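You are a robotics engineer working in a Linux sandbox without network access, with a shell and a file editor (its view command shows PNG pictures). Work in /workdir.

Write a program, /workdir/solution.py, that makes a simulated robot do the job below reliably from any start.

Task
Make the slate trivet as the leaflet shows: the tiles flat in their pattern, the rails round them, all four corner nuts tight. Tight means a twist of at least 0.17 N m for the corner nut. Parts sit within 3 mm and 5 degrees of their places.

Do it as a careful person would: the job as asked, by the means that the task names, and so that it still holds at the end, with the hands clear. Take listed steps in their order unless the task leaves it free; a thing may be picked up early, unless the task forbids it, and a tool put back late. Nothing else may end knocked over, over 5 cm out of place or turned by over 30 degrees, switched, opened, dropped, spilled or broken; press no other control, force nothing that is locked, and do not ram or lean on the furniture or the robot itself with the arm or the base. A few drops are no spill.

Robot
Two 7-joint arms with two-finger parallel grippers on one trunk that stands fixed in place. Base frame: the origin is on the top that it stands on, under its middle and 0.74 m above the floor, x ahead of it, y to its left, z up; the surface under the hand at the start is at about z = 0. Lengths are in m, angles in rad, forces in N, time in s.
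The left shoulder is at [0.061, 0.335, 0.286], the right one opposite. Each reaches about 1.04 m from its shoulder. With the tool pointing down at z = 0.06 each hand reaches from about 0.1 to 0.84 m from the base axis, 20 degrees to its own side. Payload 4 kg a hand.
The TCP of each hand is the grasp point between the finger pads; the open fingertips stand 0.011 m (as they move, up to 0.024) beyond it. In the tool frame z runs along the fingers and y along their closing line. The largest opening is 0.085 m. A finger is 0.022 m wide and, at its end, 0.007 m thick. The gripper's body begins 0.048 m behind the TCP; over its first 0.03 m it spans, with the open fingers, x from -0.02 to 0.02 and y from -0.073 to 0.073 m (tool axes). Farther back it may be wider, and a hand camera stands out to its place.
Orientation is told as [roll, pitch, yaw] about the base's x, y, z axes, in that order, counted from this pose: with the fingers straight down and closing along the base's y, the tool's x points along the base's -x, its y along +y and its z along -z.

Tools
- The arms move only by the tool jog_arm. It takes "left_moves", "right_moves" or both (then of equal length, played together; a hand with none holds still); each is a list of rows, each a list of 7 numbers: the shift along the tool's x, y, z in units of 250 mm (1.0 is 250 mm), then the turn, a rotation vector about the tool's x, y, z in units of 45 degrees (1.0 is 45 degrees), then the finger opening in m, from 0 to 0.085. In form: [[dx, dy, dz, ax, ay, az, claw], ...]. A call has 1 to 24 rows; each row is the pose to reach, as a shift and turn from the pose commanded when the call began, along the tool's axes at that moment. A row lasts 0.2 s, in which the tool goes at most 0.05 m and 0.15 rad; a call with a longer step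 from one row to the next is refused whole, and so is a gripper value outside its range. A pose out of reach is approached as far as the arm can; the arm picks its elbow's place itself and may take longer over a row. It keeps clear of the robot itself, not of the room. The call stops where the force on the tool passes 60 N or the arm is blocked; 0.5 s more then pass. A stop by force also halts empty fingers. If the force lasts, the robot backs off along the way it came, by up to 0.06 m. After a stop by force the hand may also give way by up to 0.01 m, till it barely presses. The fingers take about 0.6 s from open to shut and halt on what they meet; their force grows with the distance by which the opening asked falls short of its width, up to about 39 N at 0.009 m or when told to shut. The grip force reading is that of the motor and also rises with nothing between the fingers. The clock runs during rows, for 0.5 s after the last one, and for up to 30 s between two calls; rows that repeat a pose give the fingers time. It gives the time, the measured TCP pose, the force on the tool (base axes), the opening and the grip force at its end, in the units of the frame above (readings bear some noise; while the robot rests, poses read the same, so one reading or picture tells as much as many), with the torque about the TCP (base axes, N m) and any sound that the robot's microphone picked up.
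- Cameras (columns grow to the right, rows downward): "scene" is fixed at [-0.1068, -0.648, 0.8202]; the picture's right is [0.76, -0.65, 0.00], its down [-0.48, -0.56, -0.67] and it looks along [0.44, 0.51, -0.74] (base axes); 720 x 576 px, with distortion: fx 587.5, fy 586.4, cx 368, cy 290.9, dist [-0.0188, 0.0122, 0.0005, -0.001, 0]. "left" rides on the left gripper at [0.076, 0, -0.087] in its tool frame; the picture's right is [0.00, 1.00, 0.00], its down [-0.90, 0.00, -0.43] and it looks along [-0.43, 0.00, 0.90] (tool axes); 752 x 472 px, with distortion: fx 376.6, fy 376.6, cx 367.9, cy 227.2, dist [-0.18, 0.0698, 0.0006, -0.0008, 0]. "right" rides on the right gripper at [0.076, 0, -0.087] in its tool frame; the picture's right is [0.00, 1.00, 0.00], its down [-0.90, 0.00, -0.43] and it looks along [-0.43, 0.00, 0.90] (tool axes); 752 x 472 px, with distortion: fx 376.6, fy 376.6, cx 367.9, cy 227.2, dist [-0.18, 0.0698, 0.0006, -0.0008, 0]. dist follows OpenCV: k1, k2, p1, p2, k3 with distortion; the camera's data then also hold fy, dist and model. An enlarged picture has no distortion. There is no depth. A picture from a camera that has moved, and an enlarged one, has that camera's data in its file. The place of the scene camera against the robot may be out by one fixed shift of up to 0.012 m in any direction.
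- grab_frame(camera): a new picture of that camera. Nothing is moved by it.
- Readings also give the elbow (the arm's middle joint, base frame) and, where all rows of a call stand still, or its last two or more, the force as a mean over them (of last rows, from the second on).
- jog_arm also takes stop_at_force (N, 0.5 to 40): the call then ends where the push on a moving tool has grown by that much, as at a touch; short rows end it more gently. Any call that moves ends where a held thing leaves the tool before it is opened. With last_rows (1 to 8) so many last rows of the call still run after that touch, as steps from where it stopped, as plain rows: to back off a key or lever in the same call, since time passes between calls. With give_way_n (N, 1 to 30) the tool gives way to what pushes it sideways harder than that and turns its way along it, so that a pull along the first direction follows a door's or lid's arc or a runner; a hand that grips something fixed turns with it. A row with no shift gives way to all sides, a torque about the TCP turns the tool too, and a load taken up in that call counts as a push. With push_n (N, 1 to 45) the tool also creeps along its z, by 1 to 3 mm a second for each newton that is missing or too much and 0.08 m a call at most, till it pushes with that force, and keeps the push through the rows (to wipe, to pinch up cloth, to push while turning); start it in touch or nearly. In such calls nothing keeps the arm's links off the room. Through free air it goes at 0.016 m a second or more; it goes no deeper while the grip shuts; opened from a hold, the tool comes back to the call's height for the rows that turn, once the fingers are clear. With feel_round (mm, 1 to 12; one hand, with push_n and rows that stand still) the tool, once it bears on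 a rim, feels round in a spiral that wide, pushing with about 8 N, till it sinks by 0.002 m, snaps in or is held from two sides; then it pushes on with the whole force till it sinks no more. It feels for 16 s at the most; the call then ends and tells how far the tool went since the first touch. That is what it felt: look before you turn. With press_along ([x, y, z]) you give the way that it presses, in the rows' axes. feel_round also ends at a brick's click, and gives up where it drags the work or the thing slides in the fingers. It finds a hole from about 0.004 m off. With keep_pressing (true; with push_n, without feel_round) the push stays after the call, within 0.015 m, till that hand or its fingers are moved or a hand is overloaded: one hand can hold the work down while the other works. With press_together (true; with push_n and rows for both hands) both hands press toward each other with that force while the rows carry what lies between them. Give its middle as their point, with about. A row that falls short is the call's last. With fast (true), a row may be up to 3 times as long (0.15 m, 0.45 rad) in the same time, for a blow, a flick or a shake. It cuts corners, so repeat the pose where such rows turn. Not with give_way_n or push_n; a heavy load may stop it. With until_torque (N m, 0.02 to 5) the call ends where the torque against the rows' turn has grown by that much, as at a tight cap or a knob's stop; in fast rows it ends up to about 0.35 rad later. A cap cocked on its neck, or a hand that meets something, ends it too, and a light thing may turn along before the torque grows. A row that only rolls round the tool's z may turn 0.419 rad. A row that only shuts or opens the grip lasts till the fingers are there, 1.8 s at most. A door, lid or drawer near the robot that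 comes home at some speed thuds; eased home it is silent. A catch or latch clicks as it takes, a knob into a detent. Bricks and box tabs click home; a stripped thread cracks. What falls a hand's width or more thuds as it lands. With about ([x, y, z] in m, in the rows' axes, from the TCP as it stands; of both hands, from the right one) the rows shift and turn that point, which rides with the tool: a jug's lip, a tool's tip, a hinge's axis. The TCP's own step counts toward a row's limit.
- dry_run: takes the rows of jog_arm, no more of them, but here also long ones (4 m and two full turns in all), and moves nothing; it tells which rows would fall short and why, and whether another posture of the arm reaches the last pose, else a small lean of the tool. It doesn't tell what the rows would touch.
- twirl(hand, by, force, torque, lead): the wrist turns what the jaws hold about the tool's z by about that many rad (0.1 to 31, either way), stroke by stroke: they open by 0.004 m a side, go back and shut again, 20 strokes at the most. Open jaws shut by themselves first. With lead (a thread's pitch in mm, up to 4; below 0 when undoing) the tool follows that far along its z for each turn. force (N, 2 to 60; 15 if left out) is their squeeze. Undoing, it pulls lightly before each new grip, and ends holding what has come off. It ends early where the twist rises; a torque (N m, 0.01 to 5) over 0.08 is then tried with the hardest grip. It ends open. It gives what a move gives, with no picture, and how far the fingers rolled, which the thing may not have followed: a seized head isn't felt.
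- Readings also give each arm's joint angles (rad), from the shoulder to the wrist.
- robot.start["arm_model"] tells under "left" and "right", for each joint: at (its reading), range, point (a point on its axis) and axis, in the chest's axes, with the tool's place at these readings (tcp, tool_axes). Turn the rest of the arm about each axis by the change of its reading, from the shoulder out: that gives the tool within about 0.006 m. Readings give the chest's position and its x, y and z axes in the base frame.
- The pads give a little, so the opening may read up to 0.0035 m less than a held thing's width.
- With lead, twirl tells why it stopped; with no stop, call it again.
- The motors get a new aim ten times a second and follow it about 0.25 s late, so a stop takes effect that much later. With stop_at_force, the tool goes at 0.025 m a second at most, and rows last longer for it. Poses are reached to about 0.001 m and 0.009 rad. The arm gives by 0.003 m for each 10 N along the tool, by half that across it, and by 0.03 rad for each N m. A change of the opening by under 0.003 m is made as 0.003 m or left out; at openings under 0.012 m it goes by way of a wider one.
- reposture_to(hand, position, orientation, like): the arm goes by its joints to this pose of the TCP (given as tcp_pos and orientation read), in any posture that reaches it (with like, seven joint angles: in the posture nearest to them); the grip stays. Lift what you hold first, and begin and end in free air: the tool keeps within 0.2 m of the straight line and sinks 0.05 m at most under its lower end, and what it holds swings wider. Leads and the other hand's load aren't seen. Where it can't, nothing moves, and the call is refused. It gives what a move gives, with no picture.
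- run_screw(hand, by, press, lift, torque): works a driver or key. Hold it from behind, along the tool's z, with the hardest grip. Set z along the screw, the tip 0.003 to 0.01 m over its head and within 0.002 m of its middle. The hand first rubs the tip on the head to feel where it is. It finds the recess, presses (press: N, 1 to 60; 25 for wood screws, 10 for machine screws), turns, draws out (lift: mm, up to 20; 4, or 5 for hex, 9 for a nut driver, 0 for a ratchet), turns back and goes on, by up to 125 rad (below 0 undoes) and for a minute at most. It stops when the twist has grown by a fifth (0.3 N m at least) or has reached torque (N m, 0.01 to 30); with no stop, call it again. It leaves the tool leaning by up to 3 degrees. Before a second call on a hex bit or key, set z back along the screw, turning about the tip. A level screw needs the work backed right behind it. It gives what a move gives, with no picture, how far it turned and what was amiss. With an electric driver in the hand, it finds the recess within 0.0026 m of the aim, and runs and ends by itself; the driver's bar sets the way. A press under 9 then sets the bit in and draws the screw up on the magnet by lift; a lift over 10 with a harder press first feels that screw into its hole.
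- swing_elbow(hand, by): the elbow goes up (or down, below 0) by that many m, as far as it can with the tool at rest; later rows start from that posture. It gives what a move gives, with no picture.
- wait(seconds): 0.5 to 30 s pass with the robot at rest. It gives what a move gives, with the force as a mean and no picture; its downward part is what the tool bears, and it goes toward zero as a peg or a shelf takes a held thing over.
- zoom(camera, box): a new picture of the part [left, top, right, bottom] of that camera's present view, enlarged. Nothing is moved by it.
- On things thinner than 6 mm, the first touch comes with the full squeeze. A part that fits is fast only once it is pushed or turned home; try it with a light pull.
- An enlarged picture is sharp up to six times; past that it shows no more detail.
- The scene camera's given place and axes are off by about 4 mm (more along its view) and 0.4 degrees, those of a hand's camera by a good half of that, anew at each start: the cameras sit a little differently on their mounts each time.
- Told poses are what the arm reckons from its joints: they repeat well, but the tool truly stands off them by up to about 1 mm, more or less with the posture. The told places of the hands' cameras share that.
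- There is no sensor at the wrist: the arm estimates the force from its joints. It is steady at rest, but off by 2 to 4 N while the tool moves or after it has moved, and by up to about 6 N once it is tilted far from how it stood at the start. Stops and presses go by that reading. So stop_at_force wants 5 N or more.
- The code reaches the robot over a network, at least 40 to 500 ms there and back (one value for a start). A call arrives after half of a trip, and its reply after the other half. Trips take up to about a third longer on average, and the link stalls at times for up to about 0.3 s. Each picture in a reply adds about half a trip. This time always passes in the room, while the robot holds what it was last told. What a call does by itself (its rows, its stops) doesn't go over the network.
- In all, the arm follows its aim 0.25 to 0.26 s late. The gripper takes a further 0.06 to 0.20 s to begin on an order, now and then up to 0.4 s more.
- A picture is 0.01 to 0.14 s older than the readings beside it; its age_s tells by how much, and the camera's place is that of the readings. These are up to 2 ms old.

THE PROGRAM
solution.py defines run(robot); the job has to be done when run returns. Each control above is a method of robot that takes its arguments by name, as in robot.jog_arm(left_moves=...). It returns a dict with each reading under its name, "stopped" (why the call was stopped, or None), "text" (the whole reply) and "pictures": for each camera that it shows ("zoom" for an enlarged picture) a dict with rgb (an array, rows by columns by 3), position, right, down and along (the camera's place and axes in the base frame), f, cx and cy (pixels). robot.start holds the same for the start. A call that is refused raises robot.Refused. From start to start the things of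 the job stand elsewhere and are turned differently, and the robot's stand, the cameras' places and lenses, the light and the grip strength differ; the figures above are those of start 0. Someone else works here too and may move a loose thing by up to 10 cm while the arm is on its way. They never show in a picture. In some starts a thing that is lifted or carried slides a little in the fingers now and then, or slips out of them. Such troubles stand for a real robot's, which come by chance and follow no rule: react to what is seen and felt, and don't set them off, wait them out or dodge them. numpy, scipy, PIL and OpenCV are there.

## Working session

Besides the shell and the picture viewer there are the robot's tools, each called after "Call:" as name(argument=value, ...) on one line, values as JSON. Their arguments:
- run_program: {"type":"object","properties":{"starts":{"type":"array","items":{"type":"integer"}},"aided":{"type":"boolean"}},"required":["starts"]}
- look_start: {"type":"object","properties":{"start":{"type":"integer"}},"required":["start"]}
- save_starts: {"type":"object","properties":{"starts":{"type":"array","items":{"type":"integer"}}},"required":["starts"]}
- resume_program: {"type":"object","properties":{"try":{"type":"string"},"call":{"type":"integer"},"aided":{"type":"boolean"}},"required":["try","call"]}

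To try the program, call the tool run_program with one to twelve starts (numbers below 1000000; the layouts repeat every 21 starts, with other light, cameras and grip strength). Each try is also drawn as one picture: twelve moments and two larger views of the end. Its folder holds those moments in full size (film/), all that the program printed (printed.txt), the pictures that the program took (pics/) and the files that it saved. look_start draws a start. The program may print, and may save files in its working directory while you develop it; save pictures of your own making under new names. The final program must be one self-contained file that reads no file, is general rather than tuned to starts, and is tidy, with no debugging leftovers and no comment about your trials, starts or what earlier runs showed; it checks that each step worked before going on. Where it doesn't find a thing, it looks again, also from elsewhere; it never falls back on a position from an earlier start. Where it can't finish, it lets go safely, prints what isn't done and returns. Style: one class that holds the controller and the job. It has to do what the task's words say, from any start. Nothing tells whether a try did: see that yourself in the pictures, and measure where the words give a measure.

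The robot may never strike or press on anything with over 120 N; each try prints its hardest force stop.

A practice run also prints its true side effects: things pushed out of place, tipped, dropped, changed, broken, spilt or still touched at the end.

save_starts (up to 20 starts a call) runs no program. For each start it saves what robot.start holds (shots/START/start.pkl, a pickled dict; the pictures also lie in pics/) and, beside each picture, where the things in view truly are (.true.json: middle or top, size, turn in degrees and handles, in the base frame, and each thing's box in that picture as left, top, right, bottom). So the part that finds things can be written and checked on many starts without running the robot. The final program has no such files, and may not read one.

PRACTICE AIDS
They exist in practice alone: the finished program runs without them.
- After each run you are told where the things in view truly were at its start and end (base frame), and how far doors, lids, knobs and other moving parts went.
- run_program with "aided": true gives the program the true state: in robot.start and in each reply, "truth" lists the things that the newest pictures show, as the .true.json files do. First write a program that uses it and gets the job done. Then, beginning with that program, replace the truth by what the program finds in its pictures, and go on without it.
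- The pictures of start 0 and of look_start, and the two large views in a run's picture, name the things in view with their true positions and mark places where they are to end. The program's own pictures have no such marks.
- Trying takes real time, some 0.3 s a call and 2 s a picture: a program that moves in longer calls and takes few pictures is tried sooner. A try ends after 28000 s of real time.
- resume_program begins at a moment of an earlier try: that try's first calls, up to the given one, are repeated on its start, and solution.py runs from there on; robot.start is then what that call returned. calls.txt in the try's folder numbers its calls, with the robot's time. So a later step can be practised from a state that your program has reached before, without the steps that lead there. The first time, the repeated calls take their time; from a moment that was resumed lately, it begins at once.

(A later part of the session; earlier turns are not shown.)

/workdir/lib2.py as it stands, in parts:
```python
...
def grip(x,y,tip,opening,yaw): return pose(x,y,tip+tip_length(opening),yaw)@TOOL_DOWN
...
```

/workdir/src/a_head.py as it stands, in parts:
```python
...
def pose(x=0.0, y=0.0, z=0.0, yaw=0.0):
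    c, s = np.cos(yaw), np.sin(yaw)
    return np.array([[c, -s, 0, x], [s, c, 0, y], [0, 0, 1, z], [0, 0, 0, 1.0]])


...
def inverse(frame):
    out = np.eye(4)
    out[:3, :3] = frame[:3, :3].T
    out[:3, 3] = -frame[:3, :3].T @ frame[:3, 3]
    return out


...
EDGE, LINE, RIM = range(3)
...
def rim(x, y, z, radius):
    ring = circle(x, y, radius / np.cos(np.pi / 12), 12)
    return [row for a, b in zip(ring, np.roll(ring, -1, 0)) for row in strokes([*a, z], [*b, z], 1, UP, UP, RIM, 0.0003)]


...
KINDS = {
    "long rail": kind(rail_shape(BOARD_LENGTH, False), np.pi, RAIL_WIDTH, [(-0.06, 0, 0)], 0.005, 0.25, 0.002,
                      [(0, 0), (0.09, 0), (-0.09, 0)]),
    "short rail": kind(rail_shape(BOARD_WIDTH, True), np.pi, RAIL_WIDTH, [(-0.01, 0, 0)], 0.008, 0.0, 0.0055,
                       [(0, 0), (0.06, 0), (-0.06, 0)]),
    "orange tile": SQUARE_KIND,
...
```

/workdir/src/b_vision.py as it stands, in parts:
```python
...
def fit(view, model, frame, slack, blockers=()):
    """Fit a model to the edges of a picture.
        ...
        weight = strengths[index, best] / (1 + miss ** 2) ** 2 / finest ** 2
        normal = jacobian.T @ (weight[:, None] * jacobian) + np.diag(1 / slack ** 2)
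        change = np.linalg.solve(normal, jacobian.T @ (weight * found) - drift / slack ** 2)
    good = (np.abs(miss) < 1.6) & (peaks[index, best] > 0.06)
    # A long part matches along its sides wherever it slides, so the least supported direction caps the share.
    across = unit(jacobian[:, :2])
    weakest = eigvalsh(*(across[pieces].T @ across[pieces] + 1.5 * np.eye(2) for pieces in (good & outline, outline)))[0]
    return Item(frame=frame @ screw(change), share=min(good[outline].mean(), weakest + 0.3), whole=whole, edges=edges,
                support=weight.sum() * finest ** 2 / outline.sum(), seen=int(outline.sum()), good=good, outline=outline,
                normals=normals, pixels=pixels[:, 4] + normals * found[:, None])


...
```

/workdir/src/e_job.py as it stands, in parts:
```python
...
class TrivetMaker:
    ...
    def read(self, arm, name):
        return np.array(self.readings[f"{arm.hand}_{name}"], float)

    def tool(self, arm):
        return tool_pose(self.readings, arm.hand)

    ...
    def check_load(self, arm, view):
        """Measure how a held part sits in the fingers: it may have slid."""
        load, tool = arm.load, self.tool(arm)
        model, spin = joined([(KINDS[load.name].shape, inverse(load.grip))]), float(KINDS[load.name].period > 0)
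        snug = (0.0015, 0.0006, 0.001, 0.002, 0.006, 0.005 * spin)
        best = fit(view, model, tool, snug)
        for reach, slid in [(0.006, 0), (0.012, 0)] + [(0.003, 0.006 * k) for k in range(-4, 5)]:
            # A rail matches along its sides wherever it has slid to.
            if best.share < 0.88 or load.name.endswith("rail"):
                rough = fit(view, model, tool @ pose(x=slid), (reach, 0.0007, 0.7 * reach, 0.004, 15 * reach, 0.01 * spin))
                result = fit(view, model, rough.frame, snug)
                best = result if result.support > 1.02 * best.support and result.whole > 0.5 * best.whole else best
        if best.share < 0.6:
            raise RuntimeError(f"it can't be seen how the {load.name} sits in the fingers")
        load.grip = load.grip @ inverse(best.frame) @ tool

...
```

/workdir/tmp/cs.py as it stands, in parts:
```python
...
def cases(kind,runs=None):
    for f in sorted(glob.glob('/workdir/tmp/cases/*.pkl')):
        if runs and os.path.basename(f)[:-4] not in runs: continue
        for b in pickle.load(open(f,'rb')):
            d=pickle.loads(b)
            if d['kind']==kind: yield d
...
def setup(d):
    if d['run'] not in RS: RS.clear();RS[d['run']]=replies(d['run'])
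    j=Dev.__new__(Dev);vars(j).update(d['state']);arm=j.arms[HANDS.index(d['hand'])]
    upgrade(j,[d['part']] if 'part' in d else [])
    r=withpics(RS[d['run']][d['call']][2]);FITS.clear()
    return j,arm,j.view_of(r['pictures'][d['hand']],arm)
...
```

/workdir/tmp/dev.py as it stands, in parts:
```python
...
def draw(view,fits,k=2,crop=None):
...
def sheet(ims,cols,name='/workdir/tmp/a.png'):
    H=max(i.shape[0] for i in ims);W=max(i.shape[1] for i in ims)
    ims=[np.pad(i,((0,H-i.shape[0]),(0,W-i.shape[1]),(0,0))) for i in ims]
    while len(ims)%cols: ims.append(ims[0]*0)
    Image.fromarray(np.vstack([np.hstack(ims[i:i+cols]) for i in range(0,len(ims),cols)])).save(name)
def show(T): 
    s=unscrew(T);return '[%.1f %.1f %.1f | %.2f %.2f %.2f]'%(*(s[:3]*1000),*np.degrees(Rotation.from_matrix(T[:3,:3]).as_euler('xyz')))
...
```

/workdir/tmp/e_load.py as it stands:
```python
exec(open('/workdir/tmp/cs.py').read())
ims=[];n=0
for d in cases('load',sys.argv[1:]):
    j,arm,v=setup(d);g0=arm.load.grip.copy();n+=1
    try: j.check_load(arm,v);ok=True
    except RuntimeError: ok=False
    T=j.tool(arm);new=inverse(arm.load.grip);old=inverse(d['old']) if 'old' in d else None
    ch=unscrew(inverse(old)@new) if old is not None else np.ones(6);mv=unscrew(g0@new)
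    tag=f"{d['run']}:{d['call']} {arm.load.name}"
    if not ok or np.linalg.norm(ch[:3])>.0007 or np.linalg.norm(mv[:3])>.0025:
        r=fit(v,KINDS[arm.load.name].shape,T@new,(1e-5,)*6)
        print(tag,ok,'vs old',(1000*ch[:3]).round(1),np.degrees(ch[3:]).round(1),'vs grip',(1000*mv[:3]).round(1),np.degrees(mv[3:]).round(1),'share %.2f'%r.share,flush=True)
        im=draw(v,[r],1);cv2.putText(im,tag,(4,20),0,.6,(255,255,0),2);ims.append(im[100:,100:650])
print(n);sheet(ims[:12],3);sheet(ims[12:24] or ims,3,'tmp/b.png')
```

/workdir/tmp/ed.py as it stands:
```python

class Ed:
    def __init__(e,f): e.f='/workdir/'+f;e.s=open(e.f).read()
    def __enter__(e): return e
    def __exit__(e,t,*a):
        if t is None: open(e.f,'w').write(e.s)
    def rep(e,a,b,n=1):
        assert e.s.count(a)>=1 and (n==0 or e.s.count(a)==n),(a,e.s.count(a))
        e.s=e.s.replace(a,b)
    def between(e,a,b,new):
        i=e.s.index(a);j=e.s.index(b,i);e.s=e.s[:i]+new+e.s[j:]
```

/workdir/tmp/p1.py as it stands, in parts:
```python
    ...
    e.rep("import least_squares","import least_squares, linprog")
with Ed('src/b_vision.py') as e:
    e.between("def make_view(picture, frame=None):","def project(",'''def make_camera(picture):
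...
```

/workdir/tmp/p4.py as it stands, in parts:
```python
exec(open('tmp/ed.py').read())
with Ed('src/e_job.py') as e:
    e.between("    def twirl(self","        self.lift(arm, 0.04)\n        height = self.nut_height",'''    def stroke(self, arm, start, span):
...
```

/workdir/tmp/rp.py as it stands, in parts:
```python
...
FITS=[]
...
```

View /workdir/tmp/a.png

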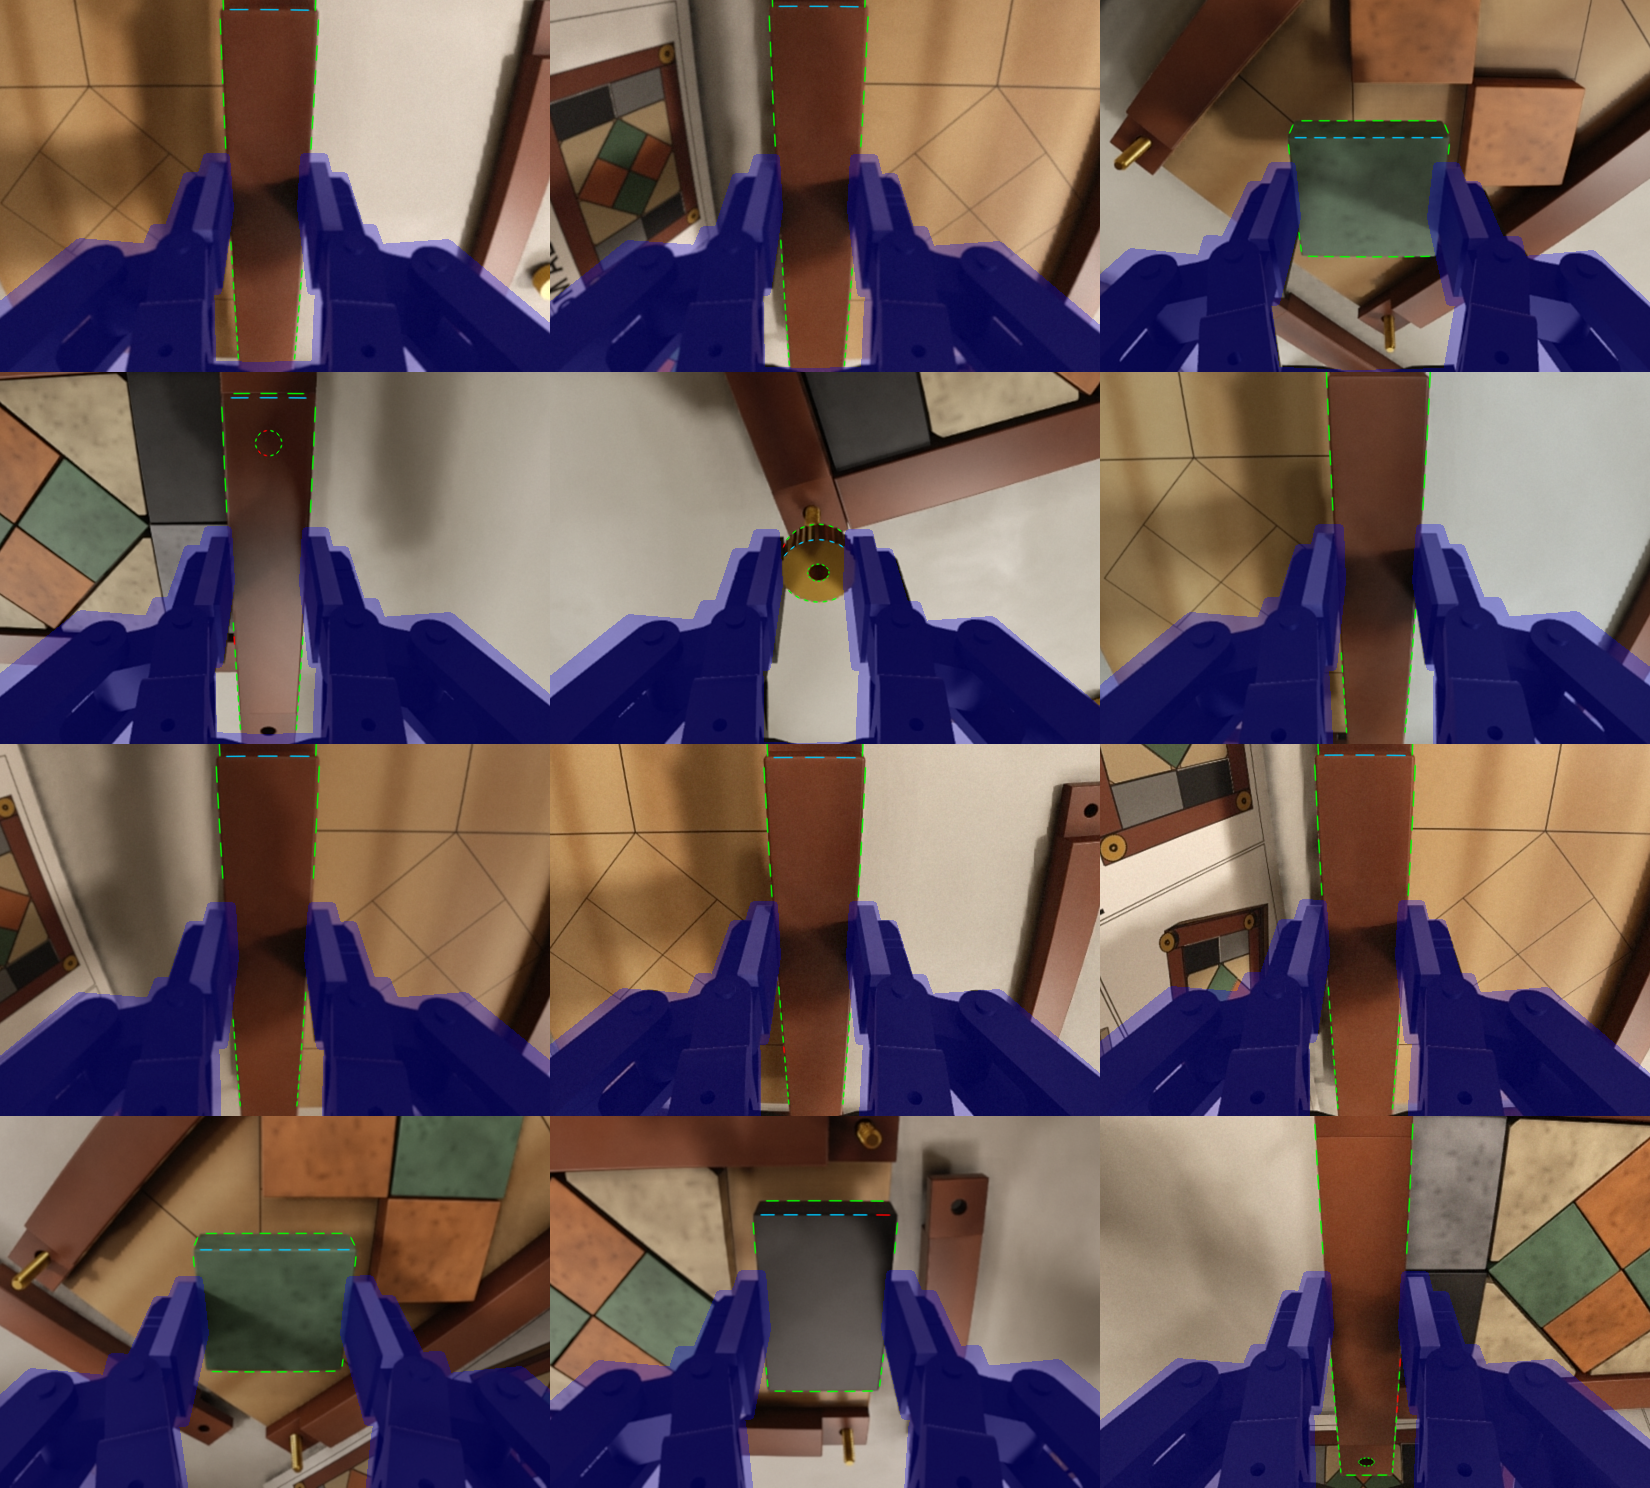

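```bash
cd /workdir && python - <<'E'
exec(open('tmp/ed.py').read())
with Ed('src/b_vision.py') as e:
    e.rep("""                support=weight.sum() * finest ** 2 / outline.sum(), seen""","""                weights=weight * finest ** 2, support=weight.sum() * finest ** 2 / outline.sum(), seen""")
E
cat > tmp/e3.py <<'E'
exec(open('/workdir/tmp/cs.py').read())
want=set(sys.argv[1:]);ims=[]
for d in cases('load',[w.split(':')[0] for w in want]):
    if f"{d['run']}:{d['call']}" not in want: continue
    j,arm,v=setup(d);g0=arm.load.grip.copy();T=j.tool(arm);j.check_load(arm,v)
    print(d['run'],d['call'],arm.load.name)
    for _,m,r,_ in FITS[::2]:
        if not hasattr(r,'edges'): continue
        cross=(np.abs(r.edges[:,4])>.3)|(r.edges[:,13]==RIM);rim=r.edges[:,13]==RIM
        print('  ',show(inverse(T)@r.frame),'sh %.2f wh %.2f sup %.3f n %d'%(r.share,r.whole,r.support,r.seen),'sum %.1f'%(r.weights-.5*np.where(r.outline,1,.4)).sum(),'cross',cross.sum(),'%.1f'%r.weights[cross].sum(),'rim',rim.sum(),'%.1f'%r.weights[rim].sum())
    im=draw(v,[fit(v,KINDS[arm.load.name].shape,T@inverse(arm.load.grip),(1e-5,)*6)],1);ims.append(im)
sheet(ims,2)
E
python tmp/e3.py 21_0:515 21_11:45 21_18:40 21_4:43 21_7:52 21_9:34
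```

```text
21_0 515 short rail
   [-0.2 0.7 0.3 | -0.01 0.07 -0.11] sh 0.97 wh 0.71 sup 0.705 n 60 sum 12.3 cross 23 14.0 rim 20 11.2
   [-0.2 0.7 0.3 | -0.02 0.09 -0.12] sh 0.97 wh 0.71 sup 0.704 n 60 sum 12.2 cross 23 13.9 rim 20 11.1
   [-0.2 0.7 0.3 | -0.02 0.07 -0.12] sh 0.95 wh 0.71 sup 0.708 n 60 sum 12.5 cross 23 14.2 rim 20 11.4
   [-28.3 0.8 -0.4 | -0.02 -0.74 -0.11] sh 0.91 wh 0.52 sup 0.745 n 44 sum 10.2 cross 18 6.7 rim 12 3.7
   [-17.3 0.7 -0.2 | -0.02 -0.61 -0.11] sh 0.85 wh 0.57 sup 0.680 n 48 sum 8.7 cross 15 4.0 rim 12 4.0
   [-11.9 0.7 -0.2 | -0.02 -0.60 -0.11] sh 0.90 wh 0.57 sup 0.678 n 48 sum 8.5 cross 15 2.9 rim 12 2.5
   [-0.2 0.7 0.3 | -0.02 0.10 -0.12] sh 0.97 wh 0.71 sup 0.703 n 60 sum 12.2 cross 23 13.9 rim 20 11.0
   [0.0 0.7 0.9 | -0.02 -0.37 -0.08] sh 0.98 wh 0.71 sup 0.631 n 60 sum 7.9 cross 23 13.4 rim 20 10.7
   [-0.2 0.7 0.3 | -0.02 0.08 -0.12] sh 0.97 wh 0.71 sup 0.705 n 60 sum 12.3 cross 23 14.0 rim 20 11.2
   [9.2 0.7 -0.1 | -0.02 -0.41 -0.12] sh 0.77 wh 0.73 sup 0.636 n 61 sum 8.3 cross 24 6.0 rim 24 6.0
   [16.3 0.7 0.1 | -0.02 -0.09 -0.12] sh 0.63 wh 0.67 sup 0.625 n 56 sum 7.0 cross 19 3.3 rim 16 2.5
   [27.1 0.7 0.2 | -0.02 -0.28 -0.12] sh 0.63 wh 0.57 sup 0.601 n 48 sum 4.8 cross 15 1.1 rim 12 0.4
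21_11 45 long rail
   [-0.3 -0.9 -0.9 | 0.01 0.17 -0.29] sh 0.94 wh 0.58 sup 0.809 n 48 sum 14.2 cross 15 6.2 rim 12 6.0
   [-0.4 -0.9 -1.0 | 0.05 0.42 -0.30] sh 0.94 wh 0.58 sup 0.842 n 48 sum 15.8 cross 15 7.3 rim 12 6.7
   [-1.0 -0.9 -1.0 | 0.06 0.40 -0.31] sh 0.96 wh 0.58 sup 0.817 n 48 sum 14.6 cross 15 6.5 rim 12 6.1
   [-29.0 -0.8 -1.0 | 0.04 0.36 -0.30] sh 0.65 wh 0.57 sup 0.592 n 43 sum 2.7 cross 21 3.6 rim 12 0.7
   [-18.7 -0.8 -0.9 | 0.04 0.26 -0.29] sh 0.78 wh 0.64 sup 0.658 n 49 sum 7.1 cross 18 3.9 rim 12 3.8
   [-12.4 -0.8 -0.9 | 0.04 0.38 -0.30] sh 0.82 wh 0.65 sup 0.683 n 51 sum 8.7 cross 18 3.5 rim 12 3.5
   [-7.7 -0.9 -1.0 | 0.04 0.41 -0.30] sh 0.81 wh 0.63 sup 0.691 n 51 sum 9.1 cross 18 3.2 rim 12 3.1
   [-0.4 -0.9 -1.0 | 0.05 0.41 -0.30] sh 0.94 wh 0.58 sup 0.842 n 48 sum 15.8 cross 15 7.3 rim 12 6.6
   [7.1 -0.9 -1.0 | 0.04 0.29 -0.29] sh 0.87 wh 0.54 sup 0.775 n 46 sum 12.6 cross 8 2.1 rim 8 2.1
   [10.9 -0.9 -1.0 | 0.04 0.20 -0.28] sh 0.76 wh 0.48 sup 0.806 n 42 sum 12.8 cross 4 0.6 rim 4 0.6
   [16.0 -1.0 -0.9 | 0.03 0.19 -0.28] sh 0.93 wh 0.44 sup 0.817 n 40 sum 12.7 cross 3 1.0 rim 0 0.0
   [24.0 -1.0 -0.9 | 0.03 0.12 -0.28] sh 0.94 wh 0.36 sup 0.861 n 35 sum 12.6 cross 0 0.0 rim 0 0.0
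21_18 40 long rail
   [-0.8 0.9 -0.6 | -0.00 0.06 0.21] sh 0.86 wh 0.58 sup 0.757 n 48 sum 11.7 cross 15 4.4 rim 12 4.1
   [-0.3 0.9 -0.6 | 0.00 -0.07 0.22] sh 0.92 wh 0.58 sup 0.763 n 48 sum 12.0 cross 15 4.3 rim 12 3.4
   [0.9 0.9 -0.6 | -0.01 -0.02 0.22] sh 0.98 wh 0.60 sup 0.790 n 50 sum 14.3 cross 13 5.4 rim 12 5.2
   [-29.3 0.9 -2.3 | -0.03 2.63 0.38] sh 0.89 wh 0.66 sup 0.565 n 47 sum 1.8 cross 21 5.7 rim 12 3.0
   [-15.3 0.8 -0.7 | 0.01 -0.03 0.21] sh 0.89 wh 0.59 sup 0.630 n 47 sum 5.5 cross 18 4.0 rim 12 2.6
   [-11.2 0.9 -0.7 | 0.02 0.05 0.19] sh 0.86 wh 0.65 sup 0.657 n 51 sum 7.4 cross 18 3.5 rim 12 2.6
   [-10.0 0.9 -0.7 | -0.00 -0.04 0.20] sh 0.90 wh 0.63 sup 0.666 n 50 sum 7.7 cross 18 3.7 rim 12 3.0
   [0.8 0.9 -0.6 | -0.01 -0.05 0.23] sh 1.00 wh 0.60 sup 0.790 n 50 sum 14.5 cross 12 5.5 rim 12 5.5
   [6.8 0.9 -0.7 | 0.00 0.05 0.21] sh 0.98 wh 0.59 sup 0.741 n 50 sum 12.0 cross 12 4.1 rim 12 4.1
   [12.7 1.0 -0.6 | -0.01 -0.05 0.23] sh 0.93 wh 0.48 sup 0.769 n 43 sum 11.6 cross 7 2.4 rim 4 1.6
   [16.6 1.0 -0.6 | -0.02 -0.11 0.23] sh 0.93 wh 0.44 sup 0.816 n 40 sum 12.6 cross 3 1.5 rim 0 0.0
   [24.0 1.0 -0.5 | -0.03 -0.14 0.24] sh 0.89 wh 0.39 sup 0.821 n 37 sum 11.9 cross 0 0.0 rim 0 0.0
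21_4 43 long rail
   [-0.1 -0.8 -0.3 | -0.00 -0.07 -0.07] sh 0.96 wh 0.56 sup 0.764 n 49 sum 12.3 cross 18 7.4 rim 12 3.5
   [-0.0 -0.8 -0.4 | -0.03 -0.18 -0.06] sh 0.96 wh 0.56 sup 0.769 n 49 sum 12.6 cross 18 7.2 rim 12 3.3
   [-0.0 -0.8 -0.4 | -0.03 -0.18 -0.07] sh 0.96 wh 0.56 sup 0.770 n 49 sum 12.6 cross 18 7.4 rim 12 3.4
   [-27.8 -0.6 -1.4 | -0.01 1.61 0.22] sh 0.76 wh 0.55 sup 0.577 n 41 sum 1.9 cross 21 5.0 rim 12 1.1
   [-17.2 -0.7 -1.4 | -0.01 1.45 0.12] sh 0.80 wh 0.57 sup 0.546 n 44 sum 1.4 cross 18 2.9 rim 12 2.6
   [-12.1 -0.7 -1.5 | -0.01 1.37 0.11] sh 0.74 wh 0.59 sup 0.613 n 47 sum 4.7 cross 18 4.0 rim 12 3.9
   [-0.0 -0.8 -0.4 | -0.03 -0.15 -0.07] sh 0.96 wh 0.56 sup 0.768 n 48 sum 12.3 cross 18 7.3 rim 12 3.3
   [-0.0 -0.8 -0.4 | -0.03 -0.14 -0.07] sh 0.96 wh 0.55 sup 0.766 n 48 sum 12.2 cross 18 7.2 rim 12 3.3
   [6.3 -0.8 -0.4 | -0.01 -0.18 -0.08] sh 0.89 wh 0.52 sup 0.712 n 45 sum 9.5 cross 12 3.5 rim 12 3.5
   [9.4 -0.8 -0.3 | -0.01 -0.33 -0.09] sh 0.87 wh 0.52 sup 0.694 n 47 sum 9.1 cross 12 3.1 rim 12 3.1
   [16.5 -0.9 -0.2 | -0.01 -0.38 -0.09] sh 0.76 wh 0.44 sup 0.734 n 42 sum 9.8 cross 7 2.1 rim 4 1.9
   [25.9 -0.9 -0.0 | 0.02 -0.47 -0.12] sh 0.91 wh 0.35 sup 0.815 n 35 sum 11.0 cross 3 2.9 rim 0 0.0
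21_7 52 long rail
   [0.0 -1.2 0.5 | -0.00 0.40 -0.25] sh 0.84 wh 0.69 sup 0.580 n 45 sum 3.0 cross 21 8.4 rim 12 2.9
   [2.1 -1.4 -0.3 | 0.03 0.31 -0.12] sh 0.91 wh 0.71 sup 0.646 n 46 sum 6.1 cross 21 9.5 rim 12 3.7
   [9.2 -1.4 -2.6 | 0.04 -0.28 -0.06] sh 1.00 wh 0.57 sup 0.877 n 39 sum 14.1 cross 13 9.5 rim 4 3.6
   [-21.4 -1.5 2.8 | 0.02 3.67 0.03] sh 0.60 wh 0.69 sup 0.441 n 35 sum -3.3 cross 24 7.4 rim 12 1.5
   [-18.8 -1.6 1.6 | 0.05 3.58 0.05] sh 0.65 wh 0.71 sup 0.437 n 37 sum -3.5 cross 24 8.2 rim 12 2.0
   [-7.1 -1.2 2.7 | 0.01 1.12 -0.35] sh 0.67 wh 0.75 sup 0.443 n 46 sum -3.8 cross 24 5.5 rim 12 1.0
   [-4.0 -1.7 2.0 | 0.13 0.77 0.16] sh 0.82 wh 0.71 sup 0.499 n 44 sum -0.9 cross 19 6.1 rim 12 3.3
   [2.1 -1.4 -0.3 | 0.03 0.31 -0.12] sh 0.91 wh 0.71 sup 0.647 n 46 sum 6.2 cross 21 9.5 rim 12 3.7
   [9.2 -1.4 -2.6 | 0.04 -0.28 -0.06] sh 0.97 wh 0.57 sup 0.882 n 39 sum 14.3 cross 13 9.5 rim 4 3.6
   [9.2 -1.4 -2.6 | 0.04 -0.28 -0.07] sh 1.00 wh 0.57 sup 0.879 n 39 sum 14.2 cross 13 9.5 rim 4 3.7
   [11.4 -1.4 -3.1 | 0.05 -0.49 -0.06] sh 1.00 wh 0.52 sup 0.885 n 36 sum 13.3 cross 11 7.0 rim 2 1.0
   [21.3 -1.1 -3.7 | 0.03 -1.86 0.20] sh 0.89 wh 0.51 sup 0.706 n 38 sum 7.2 cross 9 3.6 rim 0 0.0
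21_9 34 long rail
   [0.7 0.9 -0.1 | -0.02 -0.07 0.31] sh 0.89 wh 0.51 sup 0.754 n 44 sum 11.2 cross 12 4.6 rim 12 4.6
   [0.8 0.9 -0.1 | -0.05 -0.26 0.31] sh 0.89 wh 0.51 sup 0.758 n 44 sum 11.3 cross 12 4.5 rim 12 4.5
   [0.7 0.9 -0.1 | -0.05 -0.26 0.31] sh 0.89 wh 0.51 sup 0.757 n 44 sum 11.3 cross 12 4.5 rim 12 4.5
   [-26.9 0.9 -1.3 | -0.04 1.37 0.63] sh 0.71 wh 0.53 sup 0.558 n 41 sum 1.2 cross 21 3.3 rim 12 0.5
   [-16.3 0.8 -0.2 | -0.06 -0.37 0.33] sh 0.63 wh 0.53 sup 0.588 n 44 sum 3.3 cross 18 2.2 rim 12 2.1
   [-10.6 0.9 -0.2 | -0.05 -0.42 0.32] sh 0.86 wh 0.52 sup 0.623 n 44 sum 4.8 cross 18 3.2 rim 12 2.6
   [-10.5 0.9 -0.2 | -0.05 -0.46 0.31] sh 0.86 wh 0.52 sup 0.627 n 44 sum 5.0 cross 18 3.4 rim 12 2.7
   [0.3 0.9 -0.1 | -0.06 -0.26 0.32] sh 0.82 wh 0.51 sup 0.738 n 44 sum 10.5 cross 12 3.7 rim 12 3.7
   [1.9 0.9 -0.1 | -0.05 -0.28 0.31] sh 0.91 wh 0.51 sup 0.738 n 44 sum 10.5 cross 12 3.8 rim 12 3.8
   [7.6 1.0 -0.1 | -0.04 -0.30 0.31] sh 0.77 wh 0.48 sup 0.674 n 44 sum 7.7 cross 12 2.4 rim 12 2.4
   [17.1 1.0 -0.0 | -0.03 -0.34 0.31] sh 0.86 wh 0.35 sup 0.782 n 34 sum 9.6 cross 3 1.0 rim 0 0.0
   [24.0 1.0 0.1 | -0.03 -0.40 0.31] sh 0.91 wh 0.33 sup 0.792 n 33 sum 9.6 cross 0 0.0 rim 0 0.0
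```

View /workdir/tmp/a.png

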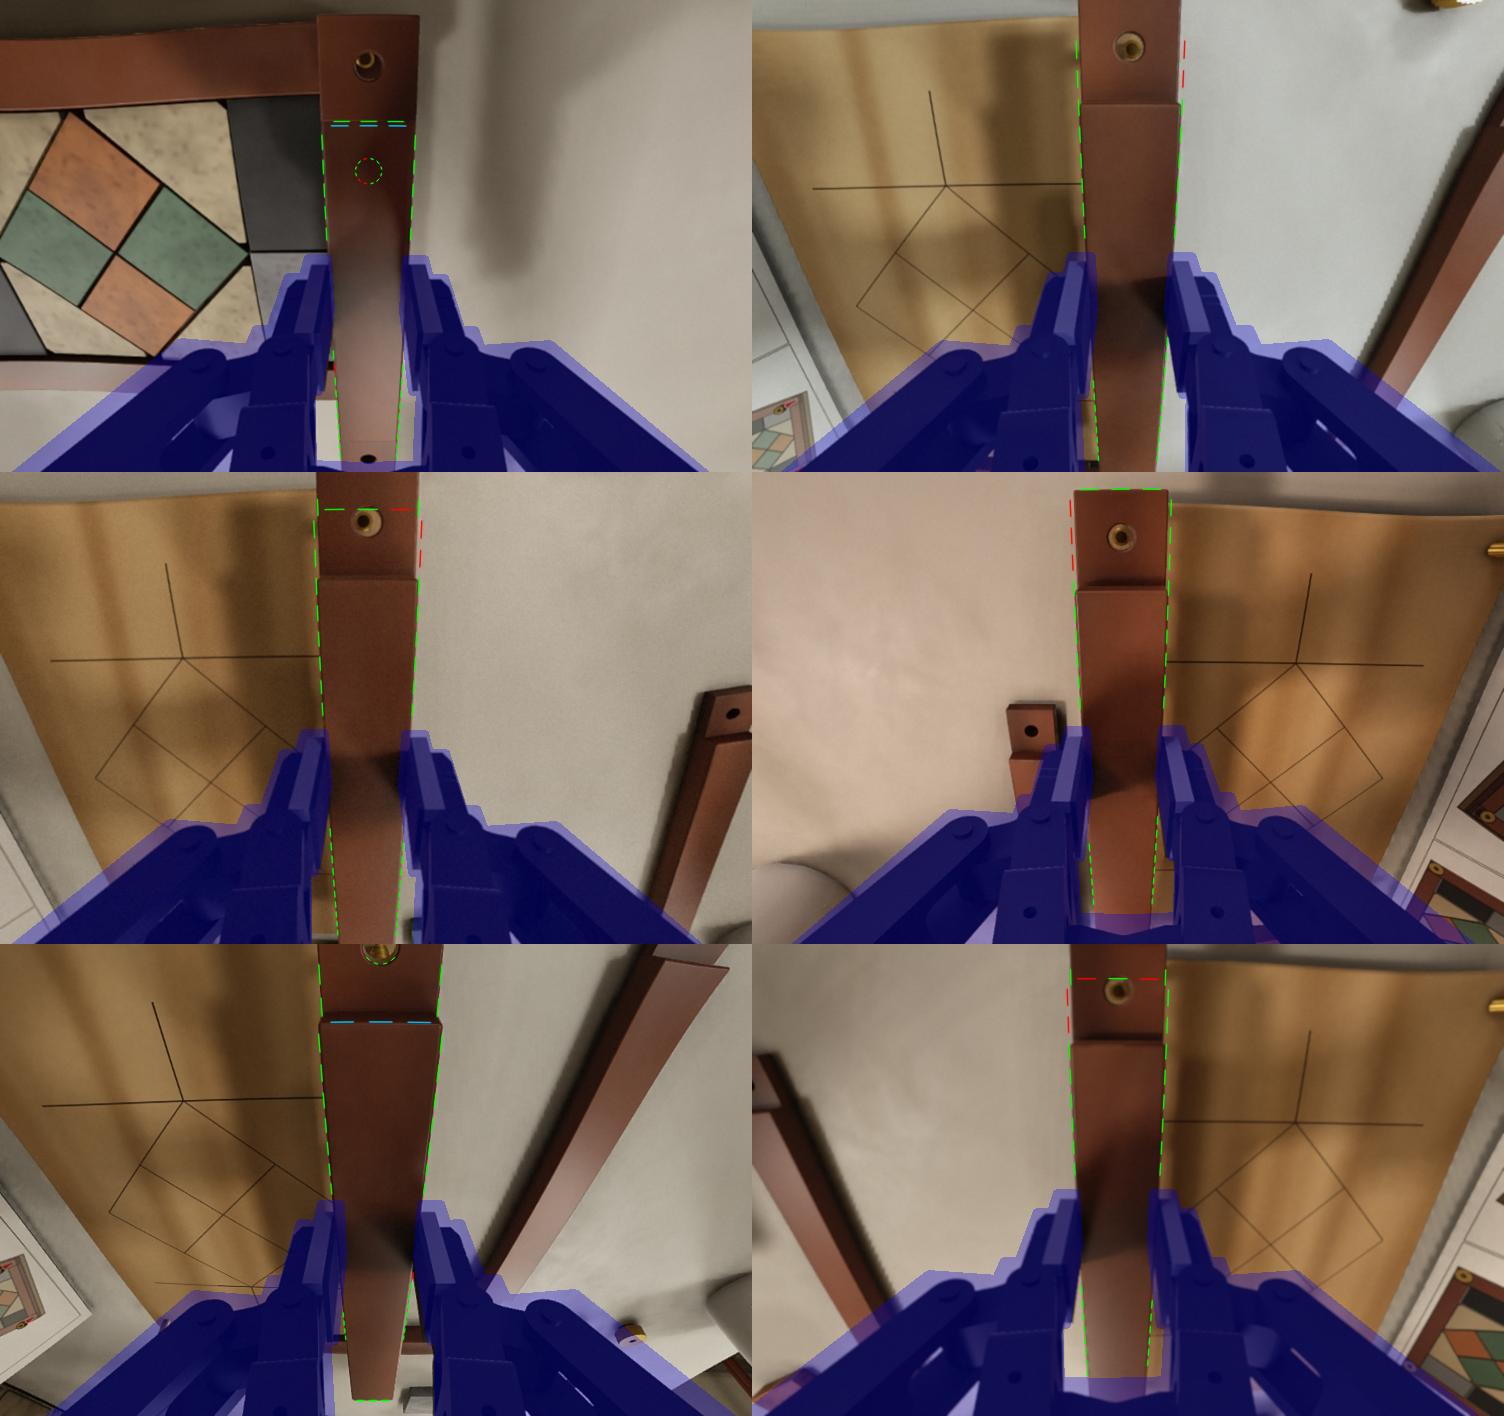

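```bash
cd /workdir && python - <<'E'
exec(open('tmp/ed.py').read())
with Ed('src/b_vision.py') as e:
    e.rep("""                weights=weight * finest ** 2, support=weight.sum() * finest ** 2 / outline.sum(), seen""","""                support=weight.sum() * finest ** 2 / outline.sum(), seen""")
with Ed('src/e_job.py') as e:
    e.between("""        best = fit(view, model, tool, snug)
        for reach, slid""","""        if best.share < 0.6:
            raise RuntimeError(f"it can't""","""        results = [fit(view, model, tool, snug)]
        # A rail matches along its sides wherever it has slid to.
        if results[0].share < 0.88 or load.name.endswith("rail"):
            for reach, slid in [(0.006, 0), (0.012, 0)] + [(0.003, 0.006 * k) for k in range(-4, 5)]:
                rough = fit(view, model, tool @ pose(x=slid), (reach, 0.0007, 0.7 * reach, 0.004, 15 * reach, 0.01 * spin))
                results.append(fit(view, model, rough.frame, snug))
        best = max(results, key=lambda result: (result.support - 0.35) * result.seen
                   - 100 * np.linalg.norm((result.frame - tool)[:3, 3]))
""")
E
grep -n "def check_load" -A20 src/e_job.py; python tmp/e_load.py
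```

```text
675:    def check_load(self, arm, view):
676-        """Measure how a held part sits in the fingers: it may have slid."""
677-        load, tool = arm.load, self.tool(arm)
678-        model, spin = joined([(KINDS[load.name].shape, inverse(load.grip))]), float(KINDS[load.name].period > 0)
679-        snug = (0.0015, 0.0006, 0.001, 0.002, 0.006, 0.005 * spin)
680-        results = [fit(view, model, tool, snug)]
681-        # A rail matches along its sides wherever it has slid to.
682-        if results[0].share < 0.88 or load.name.endswith("rail"):
683-            for reach, slid in [(0.006, 0), (0.012, 0)] + [(0.003, 0.006 * k) for k in range(-4, 5)]:
684-                rough = fit(view, model, tool @ pose(x=slid), (reach, 0.0007, 0.7 * reach, 0.004, 15 * reach, 0.01 * spin))
685-                results.append(fit(view, model, rough.frame, snug))
686-        best = max(results, key=lambda result: (result.support - 0.35) * result.seen
687-                   - 100 * np.linalg.norm((result.frame - tool)[:3, 3]))
688-        if best.share < 0.6:
689-            raise RuntimeError(f"it can't be seen how the {load.name} sits in the fingers")
690-        load.grip = load.grip @ inverse(best.frame) @ tool
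691-
692-    def release(self, arm, frame, guesses=()):
693-        """Let go of a part, lift the hand and look where the part has come to lie."""
694-        part = loose_part(arm.load.name, frame)
695-        arm.load, self.inspected = None, False
21_0:45 long rail True vs old [ 1.1 -0.  -0.1] [-0. -0. -0.] vs grip [ 0.5  0.5 -0.7] [ 0.  -0.1 -0.4] share 0.94
21_0:59 long rail True vs old [-0.8  0.  -0.1] [ 0. -0. -0.] vs grip [ 0.4 -0.7 -1.8] [ 0.  -0.4 -0.2] share 0.94
21_0:123 green tile True vs old [-0.   0.1  0. ] [0.  0.1 0.1] vs grip [-2.2  1.7  0.1] [0.  0.7 0.1] share 1.00
21_0:531 nut True vs old [-0.1  0.   0. ] [ 0. -0.  0.] vs grip [-2.4 -1.1 -0.9] [-0.1  0.   0. ] share 0.96
21_13:74 long rail True vs old [ 0.5  0.2 -2.3] [ 0.1 -1.3 -0.1] vs grip [-0.7  1.  -2.8] [ 0.1 -1.5  0.1] share 0.98
21_15:50 long rail True vs old [-0.5  0.4 -4.3] [-0.   2.5  0.2] vs grip [-0.4  0.6 -4.3] [ 0.   2.8 -0.1] share 0.94
21_15:63 long rail True vs old [ 0.3  0.2 -2. ] [ 0.  -1.2 -0.1] vs grip [ 0.2 -0.9 -1.7] [ 0.  -1.5 -0.2] share 0.98
21_15:146 green tile True vs old [ 0. -0. -0.] [ 0.  0. -0.] vs grip [-0.8 -0.2 -4. ] [-0.   0.2 -0.1] share 1.00
21_15:298 black tile True vs old [-0.  0.  0.] [ 0. -0. -0.] vs grip [-0.6 -0.4 -2.6] [ 0.2  0.  -0. ] share 1.00
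21_15:408 short rail True vs old [ 0.3 -0.  -0. ] [ 0.   0.1 -0. ] vs grip [-0.3 -0.2 -3.5] [-0.   2.9  0.2] share 0.93
21_15:531 nut True vs old [0.1 0.3 0.3] [ 0.6 -0.2 -0. ] vs grip [0.5 1.9 4.6] [ 2.4 -0.7 -0. ] share 1.00
21_20:326 grey tile True vs old [ 0.  0. -0.] [ 0.  -0.  -0.1] vs grip [ 0.4 -2.6 -0.5] [ 0.  -0.  -0.1] share 1.00
21_20:333 grey tile True vs old [-0.4  1.2 -1.9] [ 2.9  0.  -0.3] vs grip [-0.2  1.5  0.5] [ 3.2  0.  -0.3] share 1.00
21_20:573 nut True vs old [ 0.1 -0.1  0. ] [ 0.  0. -0.] vs grip [ 2.6 -0.1  0.5] [-0.  0. -0.] share 1.00
21_7:52 long rail True vs old [-7.2 -0.1  0.9] [ 0.  -0.6 -0.1] vs grip [-9.4 -1.4  0.5] [-0.1 -0.3  0.1] share 0.97
21_7:61 long rail True vs old [-7.  -0.1  0.9] [ 0.  -0.5 -0.1] vs grip [-7.5  0.7 -0. ] [ 0.1 -0.3 -0.1] share 1.00
21_7:71 long rail True vs old [ 0. -0. -0.] [ 0. -0. -0.] vs grip [-7.4 -0.5  0.8] [ 0.  -0.1 -0.2] share 0.95
21_7:230 beige tile True vs old [ 0. -0. -0.] [-0. -0. -0.] vs grip [ 6.3 -6.9 -7.9] [-0.1 -0.1 -0.2] share 0.97
21_7:286 beige tile True vs old [ 1.  -0.4  1.3] [ 0.1  0.1 -0. ] vs grip [ 2.4  0.4 -0.5] [-0.1 -0.1 -0. ] share 1.00
21_7:325 black tile True vs old [ 0. -0. -0.] [ 0. -0.  0.] vs grip [-1.4  2.4 -0.6] [0.1 0.  0.1] share 1.00
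21_9:177 beige tile True vs old [-0.   0.1 -0.1] [0.2 0.2 0.1] vs grip [-1.   0.2 -6. ] [-0.2 -0.1 -0.1] share 1.00
204
```

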